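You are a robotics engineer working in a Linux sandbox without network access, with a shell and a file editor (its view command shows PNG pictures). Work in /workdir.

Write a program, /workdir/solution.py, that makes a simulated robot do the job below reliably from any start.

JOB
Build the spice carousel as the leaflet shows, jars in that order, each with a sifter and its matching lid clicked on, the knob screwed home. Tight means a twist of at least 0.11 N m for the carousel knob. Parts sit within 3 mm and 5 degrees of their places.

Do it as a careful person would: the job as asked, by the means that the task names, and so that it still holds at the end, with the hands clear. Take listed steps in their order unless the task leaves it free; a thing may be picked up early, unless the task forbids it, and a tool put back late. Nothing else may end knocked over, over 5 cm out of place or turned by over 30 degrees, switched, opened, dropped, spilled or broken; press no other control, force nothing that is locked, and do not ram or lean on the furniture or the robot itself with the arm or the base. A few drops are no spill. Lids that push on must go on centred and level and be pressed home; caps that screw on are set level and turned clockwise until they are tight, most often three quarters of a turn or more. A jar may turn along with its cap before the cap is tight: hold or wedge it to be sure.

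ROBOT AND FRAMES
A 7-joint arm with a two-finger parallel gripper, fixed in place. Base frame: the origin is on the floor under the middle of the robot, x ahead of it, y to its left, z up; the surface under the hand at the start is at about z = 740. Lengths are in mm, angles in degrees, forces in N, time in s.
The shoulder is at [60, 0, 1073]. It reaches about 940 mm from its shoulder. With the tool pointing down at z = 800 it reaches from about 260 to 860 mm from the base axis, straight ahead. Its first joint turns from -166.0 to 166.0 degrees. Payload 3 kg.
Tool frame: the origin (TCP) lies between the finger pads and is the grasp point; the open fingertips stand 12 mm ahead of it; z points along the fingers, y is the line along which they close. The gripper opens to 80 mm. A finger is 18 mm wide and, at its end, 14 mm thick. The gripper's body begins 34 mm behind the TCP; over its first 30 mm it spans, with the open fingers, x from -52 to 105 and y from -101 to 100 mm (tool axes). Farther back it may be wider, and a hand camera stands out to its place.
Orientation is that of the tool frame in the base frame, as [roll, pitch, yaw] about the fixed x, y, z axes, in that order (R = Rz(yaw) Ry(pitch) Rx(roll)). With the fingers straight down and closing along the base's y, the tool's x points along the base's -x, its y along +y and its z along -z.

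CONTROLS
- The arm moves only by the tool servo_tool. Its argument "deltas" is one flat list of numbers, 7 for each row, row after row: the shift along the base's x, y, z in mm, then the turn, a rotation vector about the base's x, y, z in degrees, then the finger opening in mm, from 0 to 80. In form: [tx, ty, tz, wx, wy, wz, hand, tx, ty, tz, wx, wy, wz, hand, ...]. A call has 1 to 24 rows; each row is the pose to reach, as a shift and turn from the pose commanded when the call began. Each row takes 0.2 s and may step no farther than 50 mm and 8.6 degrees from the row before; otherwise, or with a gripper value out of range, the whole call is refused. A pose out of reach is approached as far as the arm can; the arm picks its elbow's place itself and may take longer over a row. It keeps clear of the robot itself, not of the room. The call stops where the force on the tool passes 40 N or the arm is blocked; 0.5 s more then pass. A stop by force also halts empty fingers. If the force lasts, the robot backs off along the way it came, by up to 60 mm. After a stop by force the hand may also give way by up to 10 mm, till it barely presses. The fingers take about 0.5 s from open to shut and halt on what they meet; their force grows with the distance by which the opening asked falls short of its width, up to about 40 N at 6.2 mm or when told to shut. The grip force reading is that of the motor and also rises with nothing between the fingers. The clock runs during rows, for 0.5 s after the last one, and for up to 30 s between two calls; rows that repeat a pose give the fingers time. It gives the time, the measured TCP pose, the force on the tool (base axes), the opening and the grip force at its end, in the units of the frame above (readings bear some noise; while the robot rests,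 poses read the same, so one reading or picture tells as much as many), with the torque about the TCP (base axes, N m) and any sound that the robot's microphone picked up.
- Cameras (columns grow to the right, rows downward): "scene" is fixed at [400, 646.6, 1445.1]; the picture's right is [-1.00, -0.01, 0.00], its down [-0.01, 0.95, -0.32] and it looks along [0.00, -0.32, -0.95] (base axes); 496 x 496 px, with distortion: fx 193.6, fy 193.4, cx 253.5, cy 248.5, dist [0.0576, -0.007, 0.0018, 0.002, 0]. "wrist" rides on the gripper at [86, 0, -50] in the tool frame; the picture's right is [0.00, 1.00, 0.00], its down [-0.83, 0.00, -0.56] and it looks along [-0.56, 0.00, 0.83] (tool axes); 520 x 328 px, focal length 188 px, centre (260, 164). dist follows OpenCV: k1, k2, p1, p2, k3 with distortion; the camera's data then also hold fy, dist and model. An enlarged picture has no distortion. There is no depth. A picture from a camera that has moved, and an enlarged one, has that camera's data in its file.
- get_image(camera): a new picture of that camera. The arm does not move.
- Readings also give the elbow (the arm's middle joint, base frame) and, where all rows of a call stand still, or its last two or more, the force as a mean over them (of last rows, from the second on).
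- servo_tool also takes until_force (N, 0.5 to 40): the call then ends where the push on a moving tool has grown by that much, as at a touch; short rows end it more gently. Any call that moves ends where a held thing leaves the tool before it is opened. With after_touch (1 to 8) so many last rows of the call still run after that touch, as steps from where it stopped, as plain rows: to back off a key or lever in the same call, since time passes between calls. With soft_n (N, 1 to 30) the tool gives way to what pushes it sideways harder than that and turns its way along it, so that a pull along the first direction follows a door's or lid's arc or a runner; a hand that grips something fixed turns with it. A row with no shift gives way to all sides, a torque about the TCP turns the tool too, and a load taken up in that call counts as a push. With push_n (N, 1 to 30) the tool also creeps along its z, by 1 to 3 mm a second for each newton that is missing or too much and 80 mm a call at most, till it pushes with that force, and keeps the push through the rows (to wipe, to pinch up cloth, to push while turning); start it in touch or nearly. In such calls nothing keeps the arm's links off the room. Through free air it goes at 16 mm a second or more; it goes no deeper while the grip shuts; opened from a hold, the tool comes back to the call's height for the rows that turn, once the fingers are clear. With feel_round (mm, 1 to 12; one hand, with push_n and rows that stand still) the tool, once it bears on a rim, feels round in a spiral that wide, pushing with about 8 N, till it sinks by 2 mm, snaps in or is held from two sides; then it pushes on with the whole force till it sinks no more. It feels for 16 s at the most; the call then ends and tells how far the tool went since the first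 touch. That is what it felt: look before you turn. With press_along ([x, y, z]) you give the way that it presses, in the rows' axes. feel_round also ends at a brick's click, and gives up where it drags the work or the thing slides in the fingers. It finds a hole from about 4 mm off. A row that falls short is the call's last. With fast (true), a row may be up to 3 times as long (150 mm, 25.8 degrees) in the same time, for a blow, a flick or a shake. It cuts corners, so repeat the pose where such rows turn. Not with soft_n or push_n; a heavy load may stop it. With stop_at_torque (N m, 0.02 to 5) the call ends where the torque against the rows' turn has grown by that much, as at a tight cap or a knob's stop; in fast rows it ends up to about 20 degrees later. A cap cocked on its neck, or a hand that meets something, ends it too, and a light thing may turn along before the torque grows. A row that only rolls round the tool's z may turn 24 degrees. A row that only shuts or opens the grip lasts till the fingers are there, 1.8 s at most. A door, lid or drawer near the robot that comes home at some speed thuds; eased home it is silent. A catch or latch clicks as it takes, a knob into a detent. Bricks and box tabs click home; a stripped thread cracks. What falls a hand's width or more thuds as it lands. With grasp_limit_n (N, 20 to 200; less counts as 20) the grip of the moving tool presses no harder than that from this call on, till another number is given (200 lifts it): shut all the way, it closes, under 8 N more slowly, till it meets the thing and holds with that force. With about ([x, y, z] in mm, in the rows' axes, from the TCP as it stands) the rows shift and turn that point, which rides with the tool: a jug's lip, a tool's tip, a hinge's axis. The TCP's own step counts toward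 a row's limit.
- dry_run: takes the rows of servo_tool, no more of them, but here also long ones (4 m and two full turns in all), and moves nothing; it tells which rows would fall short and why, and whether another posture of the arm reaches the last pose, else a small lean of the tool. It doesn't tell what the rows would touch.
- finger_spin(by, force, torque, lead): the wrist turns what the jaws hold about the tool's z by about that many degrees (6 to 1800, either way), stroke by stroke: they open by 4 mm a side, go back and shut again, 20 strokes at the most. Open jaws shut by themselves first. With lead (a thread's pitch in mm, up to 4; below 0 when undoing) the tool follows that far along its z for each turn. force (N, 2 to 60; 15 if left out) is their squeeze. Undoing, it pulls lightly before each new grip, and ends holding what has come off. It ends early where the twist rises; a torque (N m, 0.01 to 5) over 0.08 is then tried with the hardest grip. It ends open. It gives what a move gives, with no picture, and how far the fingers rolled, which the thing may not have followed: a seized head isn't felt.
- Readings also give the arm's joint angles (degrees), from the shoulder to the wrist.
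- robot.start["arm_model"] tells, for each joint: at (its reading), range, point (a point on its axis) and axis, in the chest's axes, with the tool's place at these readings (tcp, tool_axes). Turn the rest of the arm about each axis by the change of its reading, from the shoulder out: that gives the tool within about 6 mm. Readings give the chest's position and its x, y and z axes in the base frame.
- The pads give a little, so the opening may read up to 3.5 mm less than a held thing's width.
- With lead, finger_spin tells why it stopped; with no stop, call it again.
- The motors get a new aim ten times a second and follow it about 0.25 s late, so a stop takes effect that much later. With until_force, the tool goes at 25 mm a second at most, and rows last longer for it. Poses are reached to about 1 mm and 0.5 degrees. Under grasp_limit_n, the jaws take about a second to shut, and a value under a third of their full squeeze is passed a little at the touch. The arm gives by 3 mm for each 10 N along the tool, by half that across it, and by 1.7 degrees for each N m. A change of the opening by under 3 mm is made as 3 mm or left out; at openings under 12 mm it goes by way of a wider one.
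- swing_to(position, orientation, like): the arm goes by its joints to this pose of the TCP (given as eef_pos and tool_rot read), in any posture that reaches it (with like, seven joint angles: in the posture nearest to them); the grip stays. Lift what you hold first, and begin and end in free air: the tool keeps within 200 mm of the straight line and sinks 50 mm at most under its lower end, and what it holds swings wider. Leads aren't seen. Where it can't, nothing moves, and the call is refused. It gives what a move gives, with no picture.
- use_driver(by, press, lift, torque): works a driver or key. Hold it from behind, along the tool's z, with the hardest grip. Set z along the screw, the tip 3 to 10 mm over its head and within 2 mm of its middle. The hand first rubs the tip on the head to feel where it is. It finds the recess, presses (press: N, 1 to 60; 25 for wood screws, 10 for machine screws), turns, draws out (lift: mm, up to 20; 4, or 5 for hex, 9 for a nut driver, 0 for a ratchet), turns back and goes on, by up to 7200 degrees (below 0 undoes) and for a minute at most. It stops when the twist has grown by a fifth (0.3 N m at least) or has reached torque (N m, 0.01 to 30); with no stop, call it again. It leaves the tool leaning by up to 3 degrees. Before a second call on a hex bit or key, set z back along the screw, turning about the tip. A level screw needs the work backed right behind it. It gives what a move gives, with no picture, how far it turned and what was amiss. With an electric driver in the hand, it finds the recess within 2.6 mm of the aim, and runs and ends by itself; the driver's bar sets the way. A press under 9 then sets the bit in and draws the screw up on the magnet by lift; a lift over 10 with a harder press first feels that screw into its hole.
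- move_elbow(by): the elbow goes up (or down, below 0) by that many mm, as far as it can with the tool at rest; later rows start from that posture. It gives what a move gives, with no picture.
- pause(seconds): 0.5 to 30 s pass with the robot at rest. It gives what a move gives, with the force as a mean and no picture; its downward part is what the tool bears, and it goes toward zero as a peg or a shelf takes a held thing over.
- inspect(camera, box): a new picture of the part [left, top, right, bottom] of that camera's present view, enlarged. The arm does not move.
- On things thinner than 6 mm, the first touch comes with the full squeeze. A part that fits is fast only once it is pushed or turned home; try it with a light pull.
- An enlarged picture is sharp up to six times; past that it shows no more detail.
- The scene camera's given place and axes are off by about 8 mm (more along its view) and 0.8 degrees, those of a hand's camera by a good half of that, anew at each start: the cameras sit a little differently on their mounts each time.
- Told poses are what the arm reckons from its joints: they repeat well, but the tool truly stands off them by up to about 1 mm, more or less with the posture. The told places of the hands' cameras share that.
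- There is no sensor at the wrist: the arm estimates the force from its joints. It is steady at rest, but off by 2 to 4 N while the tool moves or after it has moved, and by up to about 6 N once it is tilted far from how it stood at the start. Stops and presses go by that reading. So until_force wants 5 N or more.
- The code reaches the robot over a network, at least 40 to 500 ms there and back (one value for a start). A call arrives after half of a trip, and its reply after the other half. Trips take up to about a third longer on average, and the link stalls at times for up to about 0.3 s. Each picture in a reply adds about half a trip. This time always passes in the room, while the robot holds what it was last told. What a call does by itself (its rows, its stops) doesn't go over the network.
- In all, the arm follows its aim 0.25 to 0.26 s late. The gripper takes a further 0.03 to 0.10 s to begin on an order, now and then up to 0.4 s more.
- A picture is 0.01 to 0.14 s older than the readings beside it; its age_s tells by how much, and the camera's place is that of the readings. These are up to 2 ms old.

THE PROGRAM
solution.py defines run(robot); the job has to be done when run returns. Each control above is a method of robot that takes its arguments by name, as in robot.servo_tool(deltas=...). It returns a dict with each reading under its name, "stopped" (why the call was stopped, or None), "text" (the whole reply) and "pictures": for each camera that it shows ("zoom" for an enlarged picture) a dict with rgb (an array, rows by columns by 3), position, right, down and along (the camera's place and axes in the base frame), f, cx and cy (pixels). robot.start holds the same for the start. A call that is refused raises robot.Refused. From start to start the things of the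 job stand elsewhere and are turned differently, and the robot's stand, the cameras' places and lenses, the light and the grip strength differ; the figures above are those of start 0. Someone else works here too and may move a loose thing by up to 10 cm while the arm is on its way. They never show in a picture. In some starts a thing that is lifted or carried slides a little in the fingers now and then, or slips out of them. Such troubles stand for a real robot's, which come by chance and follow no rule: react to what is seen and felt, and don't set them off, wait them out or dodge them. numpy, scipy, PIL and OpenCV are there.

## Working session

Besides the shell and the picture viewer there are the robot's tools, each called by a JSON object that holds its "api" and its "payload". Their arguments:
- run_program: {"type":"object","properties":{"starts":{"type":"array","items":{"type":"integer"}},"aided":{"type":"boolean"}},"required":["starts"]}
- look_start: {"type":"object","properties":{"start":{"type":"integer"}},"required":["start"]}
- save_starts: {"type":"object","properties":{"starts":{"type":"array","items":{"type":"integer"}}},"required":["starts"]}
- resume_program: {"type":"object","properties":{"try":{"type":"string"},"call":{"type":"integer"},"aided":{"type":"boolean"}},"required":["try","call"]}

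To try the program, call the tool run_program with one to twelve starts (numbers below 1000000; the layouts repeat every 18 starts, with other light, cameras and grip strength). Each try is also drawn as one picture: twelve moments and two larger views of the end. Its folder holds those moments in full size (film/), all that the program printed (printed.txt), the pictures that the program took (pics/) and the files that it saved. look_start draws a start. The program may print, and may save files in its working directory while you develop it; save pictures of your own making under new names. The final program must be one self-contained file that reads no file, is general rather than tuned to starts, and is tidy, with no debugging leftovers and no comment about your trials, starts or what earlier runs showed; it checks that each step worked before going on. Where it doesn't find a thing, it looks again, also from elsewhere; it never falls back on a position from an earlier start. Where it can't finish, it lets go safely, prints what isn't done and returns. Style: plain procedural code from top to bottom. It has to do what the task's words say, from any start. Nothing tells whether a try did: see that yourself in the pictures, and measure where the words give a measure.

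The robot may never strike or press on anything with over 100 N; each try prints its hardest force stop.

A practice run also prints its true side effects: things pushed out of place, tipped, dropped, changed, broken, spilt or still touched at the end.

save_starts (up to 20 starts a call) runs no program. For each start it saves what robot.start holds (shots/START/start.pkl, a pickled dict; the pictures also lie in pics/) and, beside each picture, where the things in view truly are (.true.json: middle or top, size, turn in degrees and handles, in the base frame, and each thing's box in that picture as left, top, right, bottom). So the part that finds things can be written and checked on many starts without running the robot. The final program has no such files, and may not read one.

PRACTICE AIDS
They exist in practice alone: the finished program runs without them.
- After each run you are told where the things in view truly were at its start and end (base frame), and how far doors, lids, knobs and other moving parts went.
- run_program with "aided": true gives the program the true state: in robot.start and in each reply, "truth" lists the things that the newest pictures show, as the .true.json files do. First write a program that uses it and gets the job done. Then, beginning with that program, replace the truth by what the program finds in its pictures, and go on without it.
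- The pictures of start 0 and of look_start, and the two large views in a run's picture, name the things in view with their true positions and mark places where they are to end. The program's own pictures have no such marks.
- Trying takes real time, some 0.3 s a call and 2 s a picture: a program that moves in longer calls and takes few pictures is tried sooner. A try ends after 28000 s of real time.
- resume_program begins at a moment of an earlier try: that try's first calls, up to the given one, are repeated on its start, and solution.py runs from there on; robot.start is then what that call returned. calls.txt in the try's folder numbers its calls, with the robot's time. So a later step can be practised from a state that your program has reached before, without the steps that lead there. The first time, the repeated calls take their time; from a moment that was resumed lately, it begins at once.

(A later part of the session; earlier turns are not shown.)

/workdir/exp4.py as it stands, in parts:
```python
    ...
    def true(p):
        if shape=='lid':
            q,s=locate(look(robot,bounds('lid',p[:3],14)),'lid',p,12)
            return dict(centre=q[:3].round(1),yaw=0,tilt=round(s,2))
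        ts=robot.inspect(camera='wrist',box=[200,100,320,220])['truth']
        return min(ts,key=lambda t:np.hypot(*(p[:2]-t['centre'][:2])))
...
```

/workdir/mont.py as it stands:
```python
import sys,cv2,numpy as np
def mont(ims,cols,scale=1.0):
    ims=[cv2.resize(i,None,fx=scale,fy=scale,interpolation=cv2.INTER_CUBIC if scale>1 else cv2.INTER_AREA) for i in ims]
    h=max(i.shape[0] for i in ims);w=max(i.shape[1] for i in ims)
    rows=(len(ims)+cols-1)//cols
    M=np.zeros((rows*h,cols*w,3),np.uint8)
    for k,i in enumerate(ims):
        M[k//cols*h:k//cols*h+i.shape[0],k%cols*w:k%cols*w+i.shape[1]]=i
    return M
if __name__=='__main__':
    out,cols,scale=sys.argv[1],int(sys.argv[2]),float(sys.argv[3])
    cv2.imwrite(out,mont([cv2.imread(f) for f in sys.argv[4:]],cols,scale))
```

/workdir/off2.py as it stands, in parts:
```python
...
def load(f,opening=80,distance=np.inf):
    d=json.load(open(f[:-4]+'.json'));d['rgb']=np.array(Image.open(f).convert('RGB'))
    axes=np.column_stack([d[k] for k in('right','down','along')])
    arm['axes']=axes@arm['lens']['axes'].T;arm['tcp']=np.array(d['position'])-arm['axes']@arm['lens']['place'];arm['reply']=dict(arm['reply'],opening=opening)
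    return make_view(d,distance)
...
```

```bash
cd /workdir && ls runs | tail -30 | tr '\n' ' '; grep -H -B6 -A10 "TROUBLE" runs/042_start{58,65}/log.txt | cut -c1-220 | awk '!s[$0]++' | head -60; grep -H "TROUBLE" runs/04[0-2]*/log.txt | cut -c1-200 | grep -v "not found" | head -30
```

```text
038_start27 038_start28 038_start29 039_start30 039_start31 039_start32 039_start33 039_start34 039_start35 040_start36 040_start39 040_start40 040_start43 040_start45 040_start50 041_start36 041_start40 041_start43 042_start54 042_start55 042_start56 042_start57 042_start58 042_start59 042_start60 042_start61 042_start62 042_start63 042_start64 042_start65 runs/042_start58/log.txt- 558.2 c351  STATE paprika lid
runs/042_start58/log.txt- 558.2 c351  pick paprika lid [612.0, 124.0, 740.0] r566 ('turn -8 lean 25', [0.0, 0.0, 17.0])
runs/042_start58/log.txt- 563.1 c354     see lid 20 score 0.93 d [-0.12, 0.74, 0.0]
runs/042_start58/log.txt- 564.5 c356     see lid 6 score 0.79 d [-0.52, 0.13, 0.0]
runs/042_start58/log.txt- 571.6 c360     ! [607.1, 219.0, 958.8] F [2.4, -1.2, -2.8] open 0.0 ['heard: thud', 'stopped in row 9: the held thing left the tool; the commanded pose is now the measured one']
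runs/042_start58/log.txt- 571.6 c360     SHORT [([611.0, 124.7, 958.0], -7, 25), ([353.6, 640.5, 964.0], 79, 25)] at [607.1, 219.0, 958.8] 8 25 [28.0, 29.2, -6.2, 91.8, -0.4, 84.3, -7.3]
runs/042_start58/log.txt: 571.6 c360  TROUBLE <run_path>.Trouble: the move ended early (stopped in row 9: the held thing left the tool; the commanded pose is now the measured one) ['mount', 'put_on', 'line_up', 'travel',
runs/042_start58/log.txt- 577.9 c364     see deck 115 score 0.75 d [-0.33, -0.4, -0.81]
runs/042_start58/log.txt- 577.9 c364  STATE paprika lid
runs/042_start58/log.txt- 577.9 c364  pick paprika lid [607.0, 219.0, 740.0] r589 ('turn 128 lean 25', [0.0, 0.0, 17.0])
runs/042_start58/log.txt- 583.8 c367     see lid 20 score 0.05 d [2.93, -20.11, 0.0]
runs/042_start58/log.txt- 588.4 c371  search 2 {'paprika lid': None}
runs/042_start58/log.txt- 591.5 c375  search 4 {'paprika lid': None}
runs/042_start58/log.txt- 597.9 c379  search 6 {'paprika lid': None}
runs/042_start58/log.txt- 607.5 c383  search 8 {'paprika lid': None}
runs/042_start58/log.txt- 616.1 c388     elbow [75.0, 23.0, 31.0, 95.7, -44.8, 80.6, -58.8] -> [75.0, 23.0, 31.0, 95.7, -44.8, 80.6, -58.8] [0.2, 0.0, 0.0]
runs/042_start58/log.txt- 617.0 c389  search 10 {'paprika lid': None}
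runs/042_start58/log.txt- 619.5 c391     elbow [84.9, 24.5, 37.5, 95.3, -47.2, 82.4, -57.4] -> [99.0, 21.4, 20.1, 95.9, -40.7, 78.5, -60.6] [0.1, 0.1, -0.3]
runs/042_start58/log.txt- 622.4 c394     elbow [109.7, 21.7, 25.2, 96.3, -42.7, 78.8, -60.0] -> [109.6, 21.7, 25.2, 96.3, -42.7, 78.8, -60.0] [0.3, 0.2, 0.1]
runs/042_start58/log.txt- 623.3 c395  search 12 {'paprika lid': None}
runs/042_start58/log.txt- 626.5 c397     elbow [99.5, 32.8, 59.0, 94.6, -58.1, 89.4, -52.6] -> [99.6, 32.7, 58.9, 94.6, -58.0, 89.5, -52.5] [0.0, 0.0, 0.0]
runs/042_start58/log.txt- 627.4 c398  search 13 {'paprika lid': None}
runs/042_start58/log.txt: 627.4 c398  TROUBLE <run_path>.Trouble: not found: paprika lid ['mount', 'put_on', 'fetch', 'pick', 'find_again', 'find'] [-401.3, 431.7, 1049.2] 80.0
runs/042_start58/log.txt- 635.7 c402     elbow [40.4, 25.1, 39.8, 95.3, -47.9, 82.8, -57.5] -> [50.9, 22.2, 26.7, 95.9, -42.8, 79.6, -60.1] [-0.3, 0.0, 0.3]
runs/042_start58/log.txt- 636.9 c403     see deck 115 score 0.75 d [-0.12, 0.17, 0.03]
runs/042_start58/log.txt- 636.9 c403  STATE paprika lid
runs/042_start58/log.txt- 636.9 c403  pick paprika lid [607.0, 219.0, 740.0] r589 ('turn 128 lean 25', [0.0, 0.0, 17.0])
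runs/042_start58/log.txt- 642.7 c406     see lid 20 score 0.03 d [15.88, 2.49, 0.0]
runs/042_start58/log.txt- 647.2 c410  search 2 {'paprika lid': [881.0, 476.0]}
runs/042_start58/log.txt- 647.2 c410  pick paprika lid [881.0, 476.0, 740.0] r949 None
runs/042_start58/log.txt: 647.2 c410  TROUBLE <run_path>.Trouble: the hand can't get at the paprika lid ['mount', 'put_on', 'fetch', 'pick', 'make_room'] [596.0, 332.6, 1048.8] 80.0
runs/042_start58/log.txt- 682.0 c414     elbow [49.7, 22.6, 28.3, 95.6, -43.5, 80.1, -59.2] -> [49.6, 22.6, 28.2, 95.6, -43.4, 80.1, -59.3] [0.2, 0.0, 0.1]
runs/042_start58/log.txt- 682.8 c415     see deck 115 score 0.74 d [0.13, -0.08, -0.03]
runs/042_start58/log.txt- 682.8 c415  STATE paprika lid
runs/042_start58/log.txt- 682.8 c415  pick paprika lid [881.0, 476.0, 740.0] r949 None
runs/042_start58/log.txt: 682.8 c415  TROUBLE <run_path>.Trouble: the hand can't get at the paprika lid ['mount', 'put_on', 'fetch', 'pick', 'make_room'] [333.3, 569.7, 1048.9] 80.0
runs/042_start58/log.txt- 716.0 c419     elbow [49.7, 22.3, 28.2, 96.1, -44.0, 79.8, -59.3] -> [49.6, 22.3, 28.3, 96.1, -43.9, 79.7, -59.3] [-0.1, 0.1, 0.2]
runs/042_start58/log.txt- 716.9 c420     see deck 115 score 0.75 d [-0.2, 0.07, -0.03]
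runs/042_start58/log.txt- 716.9 c420  STATE paprika lid
runs/042_start58/log.txt- 716.9 c420  pick paprika lid [881.0, 476.0, 740.0] r949 None
runs/042_start58/log.txt: 716.9 c420  TROUBLE <run_path>.Trouble: the hand can't get at the paprika lid ['mount', 'put_on', 'fetch', 'pick', 'make_room'] [333.0, 569.2, 1049.6] 80.0
runs/042_start58/log.txt- 750.1 c424     elbow [49.6, 22.5, 28.3, 95.7, -43.5, 79.9, -59.1] -> [49.6, 22.5, 28.3, 95.7, -43.4, 79.9, -59.2] [0.0, -0.1, 0.0]
runs/042_start58/log.txt- 751.0 c425     see deck 115 score 0.73 d [0.17, -0.11, -0.0]
runs/042_start58/log.txt: 751.0 c425  TROUBLE <run_path>.Trouble: the paprika lid can't be mounted ['run', 'mount'] [332.9, 569.5, 1049.4] 80.0
runs/042_start58/log.txt- 754.5 c427  END 13 {'base': [375.7, 556.6]}
--
runs/042_start65/log.txt- 213.3 c100  STATE paprika jar
runs/042_start65/log.txt- 213.3 c100  pick paprika jar [580.0, 26.0, 740.0] r521 ('turn -52 lean 25', [0.0, 0.0, 58.0])
runs/042_start65/log.txt- 219.4 c103     see jar 20 score 0.69 d [-0.04, 0.44, 0.0]
runs/042_start65/log.txt- 221.7 c105     see jar 6 score 0.62 d [0.08, 0.22, 0.0]
runs/042_start65/log.txt- 230.8 c109     ! [580.4, 26.7, 928.7] F [-1.5, 1.4, -1.7] open 0.0 ['stopped in row 4: the held thing left the tool; the commanded pose is now the measured one']
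runs/042_start65/log.txt- 230.8 c109     SHORT [([580.6, 26.3, 997.6], -52, 25), ([582.2, 537.3, 1003.6], 72, 25)] at [580.4, 26.7, 928.7] -52 25 [5.2, 15.8, -8.3, 118.4, 22.0, 65.8, 33.6]
runs/042_start65/log.txt: 230.8 c109  TROUBLE <run_path>.Trouble: the move ended early (stopped in row 4: the held thing left the tool; the commanded pose is now the measured one) ['mount', 'put_on', 'line_up', 'travel',
runs/042_start65/log.txt- 240.6 c114     see deck 115 score 0.70 d [-0.66, -0.18, -0.2]
runs/042_start65/log.txt- 240.6 c114  STATE paprika jar
runs/042_start65/log.txt- 240.6 c114  pick paprika jar [581.0, 27.0, 740.0] r521 ('turn 128 lean 25', [0.0, 0.0, 58.0])
runs/042_start65/log.txt- 247.5 c117     see jar 20 score 0.09 d [9.52, 0.63, 0.0]
runs/042_start65/log.txt- 253.8 c121  search 2 {'paprika jar': None}
runs/042_start65/log.txt- 259.7 c125  search 4 {'paprika jar': None}
runs/042_start65/log.txt- 269.0 c129  search 6 {'paprika jar': None}
runs/040_start36/log.txt: 123.0 c71   TROUBLE <run_path>.Trouble: the move ended early (out of reach) ['mount', 'put_on', 'line_up', 'travel', 'follow'] [598.2, 377.3, 981.5] 27.7
runs/040_start36/log.txt: 286.8 c182  TROUBLE <run_path>.Trouble: the move ended early (stopped in row 4: the held thing left the tool; the commanded pose is now the measured one) ['mount', 'put_on', 
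runs/040_start36/log.txt: 867.9 c434  TROUBLE <run_path>.Trouble: the garlic jar can't be mounted ['run', 'mount'] [523.6, 428.0, 1049.7] 79.6
runs/040_start39/log.txt: 346.9 c192  TROUBLE <run_path>.Trouble: it sits badly in the fingers ['mount', 'put_on', 'line_up', 'measure_load'] [653.0, 82.3, 968.8] 35.3
runs/040_start39/log.txt: 407.1 c229  TROUBLE <run_path>.Trouble: it sits badly in the fingers ['mount', 'put_on', 'line_up', 'measure_load'] [644.6, 208.0, 967.7] 35.6
runs/040_start40/log.txt: 197.2 c109  TROUBLE <run_path>.Trouble: the move ended early (out of reach) ['mount', 'put_on', 'line_up', 'travel', 'follow'] [434.3, 587.5, 1005.1] 43.4
runs/040_start40/log.txt: 230.7 c126  TROUBLE <run_path>.Trouble: the move ended early (out of reach) ['mount', 'put_on', 'line_up', 'travel', 'follow'] [434.1, 588.5, 1004.6] 43.9
runs/040_start40/log.txt: 265.9 c143  TROUBLE <run_path>.Trouble: the move ended early (out of reach) ['mount', 'put_on', 'line_up', 'travel', 'follow'] [433.6, 587.5, 1004.4] 43.6
runs/040_start40/log.txt: 298.9 c160  TROUBLE <run_path>.Trouble: the move ended early (out of reach) ['mount', 'put_on', 'line_up', 'travel', 'follow'] [433.7, 588.6, 1003.1] 43.0
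runs/040_start40/log.txt: 331.6 c177  TROUBLE <run_path>.Trouble: the move ended early (out of reach) ['mount', 'put_on', 'line_up', 'travel', 'follow'] [434.3, 589.4, 1003.2] 43.6
runs/040_start40/log.txt: 346.5 c185  TROUBLE <run_path>.Trouble: the sage jar can't be mounted ['run', 'mount'] [332.4, 568.4, 1049.7] 79.6
runs/040_start43/log.txt: 103.2 c51   TROUBLE <run_path>.Trouble: the move ended early (out of reach) ['mount', 'put_on', 'line_up', 'travel', 'follow'] [754.9, -109.6, 963.7] 48.6
runs/040_start43/log.txt: 205.0 c110  TROUBLE <run_path>.Trouble: the move ended early (out of reach) ['mount', 'put_on', 'line_up', 'travel', 'follow'] [799.5, -113.6, 1004.0] 43.4
runs/040_start43/log.txt: 240.4 c127  TROUBLE <run_path>.Trouble: the move ended early (out of reach) ['mount', 'put_on', 'line_up', 'travel', 'follow'] [800.5, -113.9, 1002.8] 43.0
runs/040_start43/log.txt: 275.9 c144  TROUBLE <run_path>.Trouble: the move ended early (out of reach) ['mount', 'put_on', 'line_up', 'travel', 'follow'] [801.9, -114.6, 1004.4] 43.8
runs/040_start43/log.txt: 311.2 c161  TROUBLE <run_path>.Trouble: the move ended early (out of reach) ['mount', 'put_on', 'line_up', 'travel', 'follow'] [801.1, -114.3, 1003.0] 43.8
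runs/040_start43/log.txt: 346.5 c178  TROUBLE <run_path>.Trouble: the move ended early (out of reach) ['mount', 'put_on', 'line_up', 'travel', 'follow'] [801.8, -114.0, 1003.5] 43.4
runs/040_start43/log.txt: 363.9 c186  TROUBLE <run_path>.Trouble: the sage jar can't be mounted ['run', 'mount'] [685.0, -88.3, 1049.6] 80.1
runs/040_start45/log.txt: 232.3 c122  TROUBLE <run_path>.Trouble: no grip on the deck ['mount', 'put_on', 'fetch', 'pick'] [615.6, 25.0, 955.0] 38.3
runs/040_start45/log.txt: 291.1 c162  TROUBLE <run_path>.Trouble: no grip on the deck ['mount', 'put_on', 'fetch', 'pick'] [610.3, 25.1, 955.0] 38.3
runs/040_start45/log.txt: 350.2 c202  TROUBLE <run_path>.Trouble: no grip on the deck ['mount', 'put_on', 'fetch', 'pick'] [610.4, 24.7, 954.2] 38.6
runs/040_start45/log.txt: 408.5 c242  TROUBLE <run_path>.Trouble: no grip on the deck ['mount', 'put_on', 'fetch', 'pick'] [610.5, 25.5, 954.8] 37.7
runs/040_start45/log.txt: 413.5 c246  TROUBLE <run_path>.Trouble: the deck can't be mounted ['run', 'mount'] [688.1, 72.1, 1049.3] 80.0
runs/040_start50/log.txt: 446.1 c259  TROUBLE <run_path>.Trouble: the move ended early (stopped in row 4: the held thing left the tool; the commanded pose is now the measured one) ['mount', 'put_on', 
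runs/040_start50/log.txt: 844.6 c500  TROUBLE <run_path>.Trouble: it sits badly in the fingers ['mount', 'put_on', 'line_up', 'measure_load'] [652.2, -25.9, 967.7] 36.4
runs/041_start36/log.txt: 173.5 c106  TROUBLE <run_path>.Trouble: it sits badly in the fingers ['run', 'mount', 'put_on', 'line_up', 'measure_load'] [571.5, 408.1, 1004.5] 43.6
runs/041_start40/log.txt: 195.2 c108  TROUBLE <run_path>.Trouble: the move ended early (out of reach) ['run', 'mount', 'put_on', 'line_up', 'travel', 'follow', 'follow'] [430.9, 594.5, 1003.6] 43.9
runs/041_start43/log.txt: 104.0 c51   TROUBLE <run_path>.Trouble: the move ended early (out of reach) ['run', 'mount', 'put_on', 'line_up', 'travel', 'follow', 'follow'] [753.8, -109.9, 962.8] 50.4
runs/042_start54/log.txt:  98.6 c56   TROUBLE <run_path>.Trouble: the rod isn't where it was ['mount', 'put_on', 'line_up'] [545.2, 390.4, 963.4] 51.0
runs/042_start57/log.txt: 156.1 c86   TROUBLE <run_path>.Trouble: the rod isn't where it was ['mount', 'put_on', 'line_up'] [529.4, 141.2, 963.4] 50.3
```

```bash
cd /workdir && grep -A14 "STATE deck" runs/042_start56/log.txt | cut -c1-200; grep -B5 -A6 "TROUBLE" runs/040_start50/log.txt | head -14 | cut -c1-170; python3 -c "
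import json,glob
for k in range(18):
    t=json.load(open(glob.glob(f'shots/{k}/pics/*scene*.true.json')[0]))
    t=t if isinstance(t,list) else t.get('things',t)
    print(k,sorted({(x['name'] if isinstance(x,dict) else x) for x in t if not any(s in (x['name'] if isinstance(x,dict) else x) for s in ('jar','sifter','ring','deck','base','column','collar','knob'))}))
"; python3 -c "
import pickle;s=pickle.load(open('shots/0/start.pkl','rb'));print(s['arm_model']['range'])"; cat off2.py f1.py
```

```text
 117.0 c62   STATE deck
 117.0 c62   pick deck [529.0, 188.0, 740.0] r505 ('turn 98 lean 38', [0.0, 0.0, 36.0])
 120.7 c65      see deck 20 score 0.91 d [-0.12, -0.24, 0.07]
 123.3 c67      see deck 6 score 0.89 d [-0.24, -0.72, 0.01]
 131.9 c72      elbow [44.3, 1.3, -26.8, 134.4, -50.8, 49.9, -64.2] -> [44.3, 1.3, -26.8, 134.4, -50.8, 49.9, -64.2] [0.0, 0.4, -0.2]
 132.9 c73      held deck score 0.83 d [-0.18, -0.53, 0.01] tilt [0.0, 0.0]
 132.9 c74      see rod 7 score 0.59 d [-0.61, 0.61, 0.0]
 138.8 c77      over turn 120 lean 37.7 F [-2.2, -0.4, 0.2] open 27.3
 141.7 c78      down left -0.2 foot 166.5 F [-2.2, -0.2, 1.9] open 27.3
 143.0 c79      ! [623.4, -21.8, 935.9] F [-1.5, -1.8, 1.2] open 27.4 ['stopped in row 4: the force on the tool passed its limit at 40 N (the readings are from after the stop); the c']
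 143.0 c79      down left 102.4 foot 159.2 F [-1.5, -1.8, 1.2] open 27.4
 148.1 c80      down left 0.3 foot 57.1 F [-2.7, -0.2, 2.0] open 27.3
 152.8 c84      elbow [38.1, 10.6, -35.3, 130.5, -53.1, 36.2, -70.7] -> [38.1, 10.6, -35.3, 130.5, -53.1, 36.2, -70.7] [0.0, 0.0, 0.0]
 153.8 c85      see deck 9 score 0.87 d [0.8, 0.84, 0.15]
 153.8 c85   PLACED deck
 432.2 c250  PLACED turmeric sifter
 432.2 c250  pick garlic sifter [471.0, -364.0, 740.0] r549 ('turn 180 lean 25', [0.0, 0.0, 21.7])
 437.2 c253     see sifter 20 score 0.95 d [-0.17, -0.16, 0.0]
 439.2 c255     see sifter 6 score 0.69 d [0.22, -0.23, 0.0]
 446.1 c259     ! [471.9, -364.2, 902.1] F [0.5, -1.0, 0.0] open 0.0 ['stopped in row 4: the held thing left the tool; the commanded pose is now the measured one']
 446.1 c259  TROUBLE <run_path>.Trouble: the move ended early (stopped in row 4: the held thing left the tool; the commanded pose is now the measured one) ['mount', 'put_
 452.5 c263     see deck 115 score 0.43 d [-0.29, -0.66, -1.71]
 452.5 c263  pick garlic sifter [472.0, -364.0, 740.0] r550 ('turn 128 lean 25', [0.0, 0.0, 21.7])
 458.9 c266     see sifter 20 score 0.95 d [-5.76, 7.03, 0.0]
 458.9 c266  pick garlic sifter [466.0, -357.0, 740.0] r541 ('turn 128 lean 25', [0.0, 0.0, 21.7])
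 462.9 c269     see sifter 20 score 0.96 d [-0.17, 0.09, 0.0]
 464.8 c271     see sifter 6 score 0.66 d [-0.11, -0.63, 0.0]
--
 827.1 c488     see knob 20 score 0.80 d [0.03, -1.45, 0.0]
0 []
1 []
2 []
3 []
4 []
5 []
6 []
7 []
8 []
9 []
10 []
11 []
12 []
13 []
14 []
15 []
16 []
17 []
[[-164.0, 164.0], [-99.0, 99.0], [-164.0, 164.0], [6.0, 174.0], [-164.0, 164.0], [-33.0, 179.0], [-209.0, 119.0]]
import pickle,json,glob,re,time,sys
from PIL import Image
exec(open('/workdir/core.py').read())
class R: pass
def init(k=1):
    r=R();r.start=pickle.load(open(f'/workdir/shots/{k%18}/start.pkl','rb'));begin(r)
def load(f,opening=80,distance=np.inf):
    d=json.load(open(f[:-4]+'.json'));d['rgb']=np.array(Image.open(f).convert('RGB'))
    axes=np.column_stack([d[k] for k in('right','down','along')])
    arm['axes']=axes@arm['lens']['axes'].T;arm['tcp']=np.array(d['position'])-arm['axes']@arm['lens']['place'];arm['reply']=dict(arm['reply'],opening=opening)
    return make_view(d,distance)
def truth(k):
    T={}
    for f in glob.glob(f'/workdir/shots/{k%18}/pics/*.true.json'):
        d=json.load(open(f));d=d if isinstance(d,list) else d.get('things',d)
        for t in d: T[tuple(t['centre'])]=t['name']
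    return T
exec(open('/workdir/off2.py').read())
init(1)
print([round(least_height(l),1) for l in (-40,-35,-25,0,25,38,50,55,60,65,70,80)])
for r,lf in ((640,815),(692,806),(720,806)):
    things.clear(); room['leaflet']=(polar(0,lf,TABLE),leaflet_axes(0))
    things['base']=upright(polar(0,r,TABLE)); things['deck']=upright(polar(0,r,TABLE+28))
    for shape,beyond in (('jar',15),('lid',10)):
        line=''
        for al in (0,12,24,36,48,60,90,120,150,180,-120,-60,-48,-36,-24,-12):
            things['deck'][5]=al
            for sp in SPICES[1:]: things[sp+' top']=None; things.pop(sp+' top'); things.pop(sp+' jar',0); things[sp+' '+shape]=seat_of(sp+' '+shape)
            seat=seat_of('sage '+shape); posts=posts_of()
            gap,yaw=choose_yaw(seat[:3]+UP*hold_height(shape,25),25,WIDTH[shape]+9,posts,beyond=beyond,enough=12)
            line+=f' {al}:{gap:.0f}@{(yaw or 0)-heading(seat):.0f}'
        print(r,shape,line)
    things.pop('deck')
    for sp in SPICES[1:]: things.pop(sp+' lid')
    p=polar(0,r,LOWEST_ON_ROD)
```

```bash
cd /workdir && python3 mont.py v/a.png 4 0.62 shots/{0,3,5,8,9,11,13,16}/pics/*scene.png
```

```text
(no output)
```

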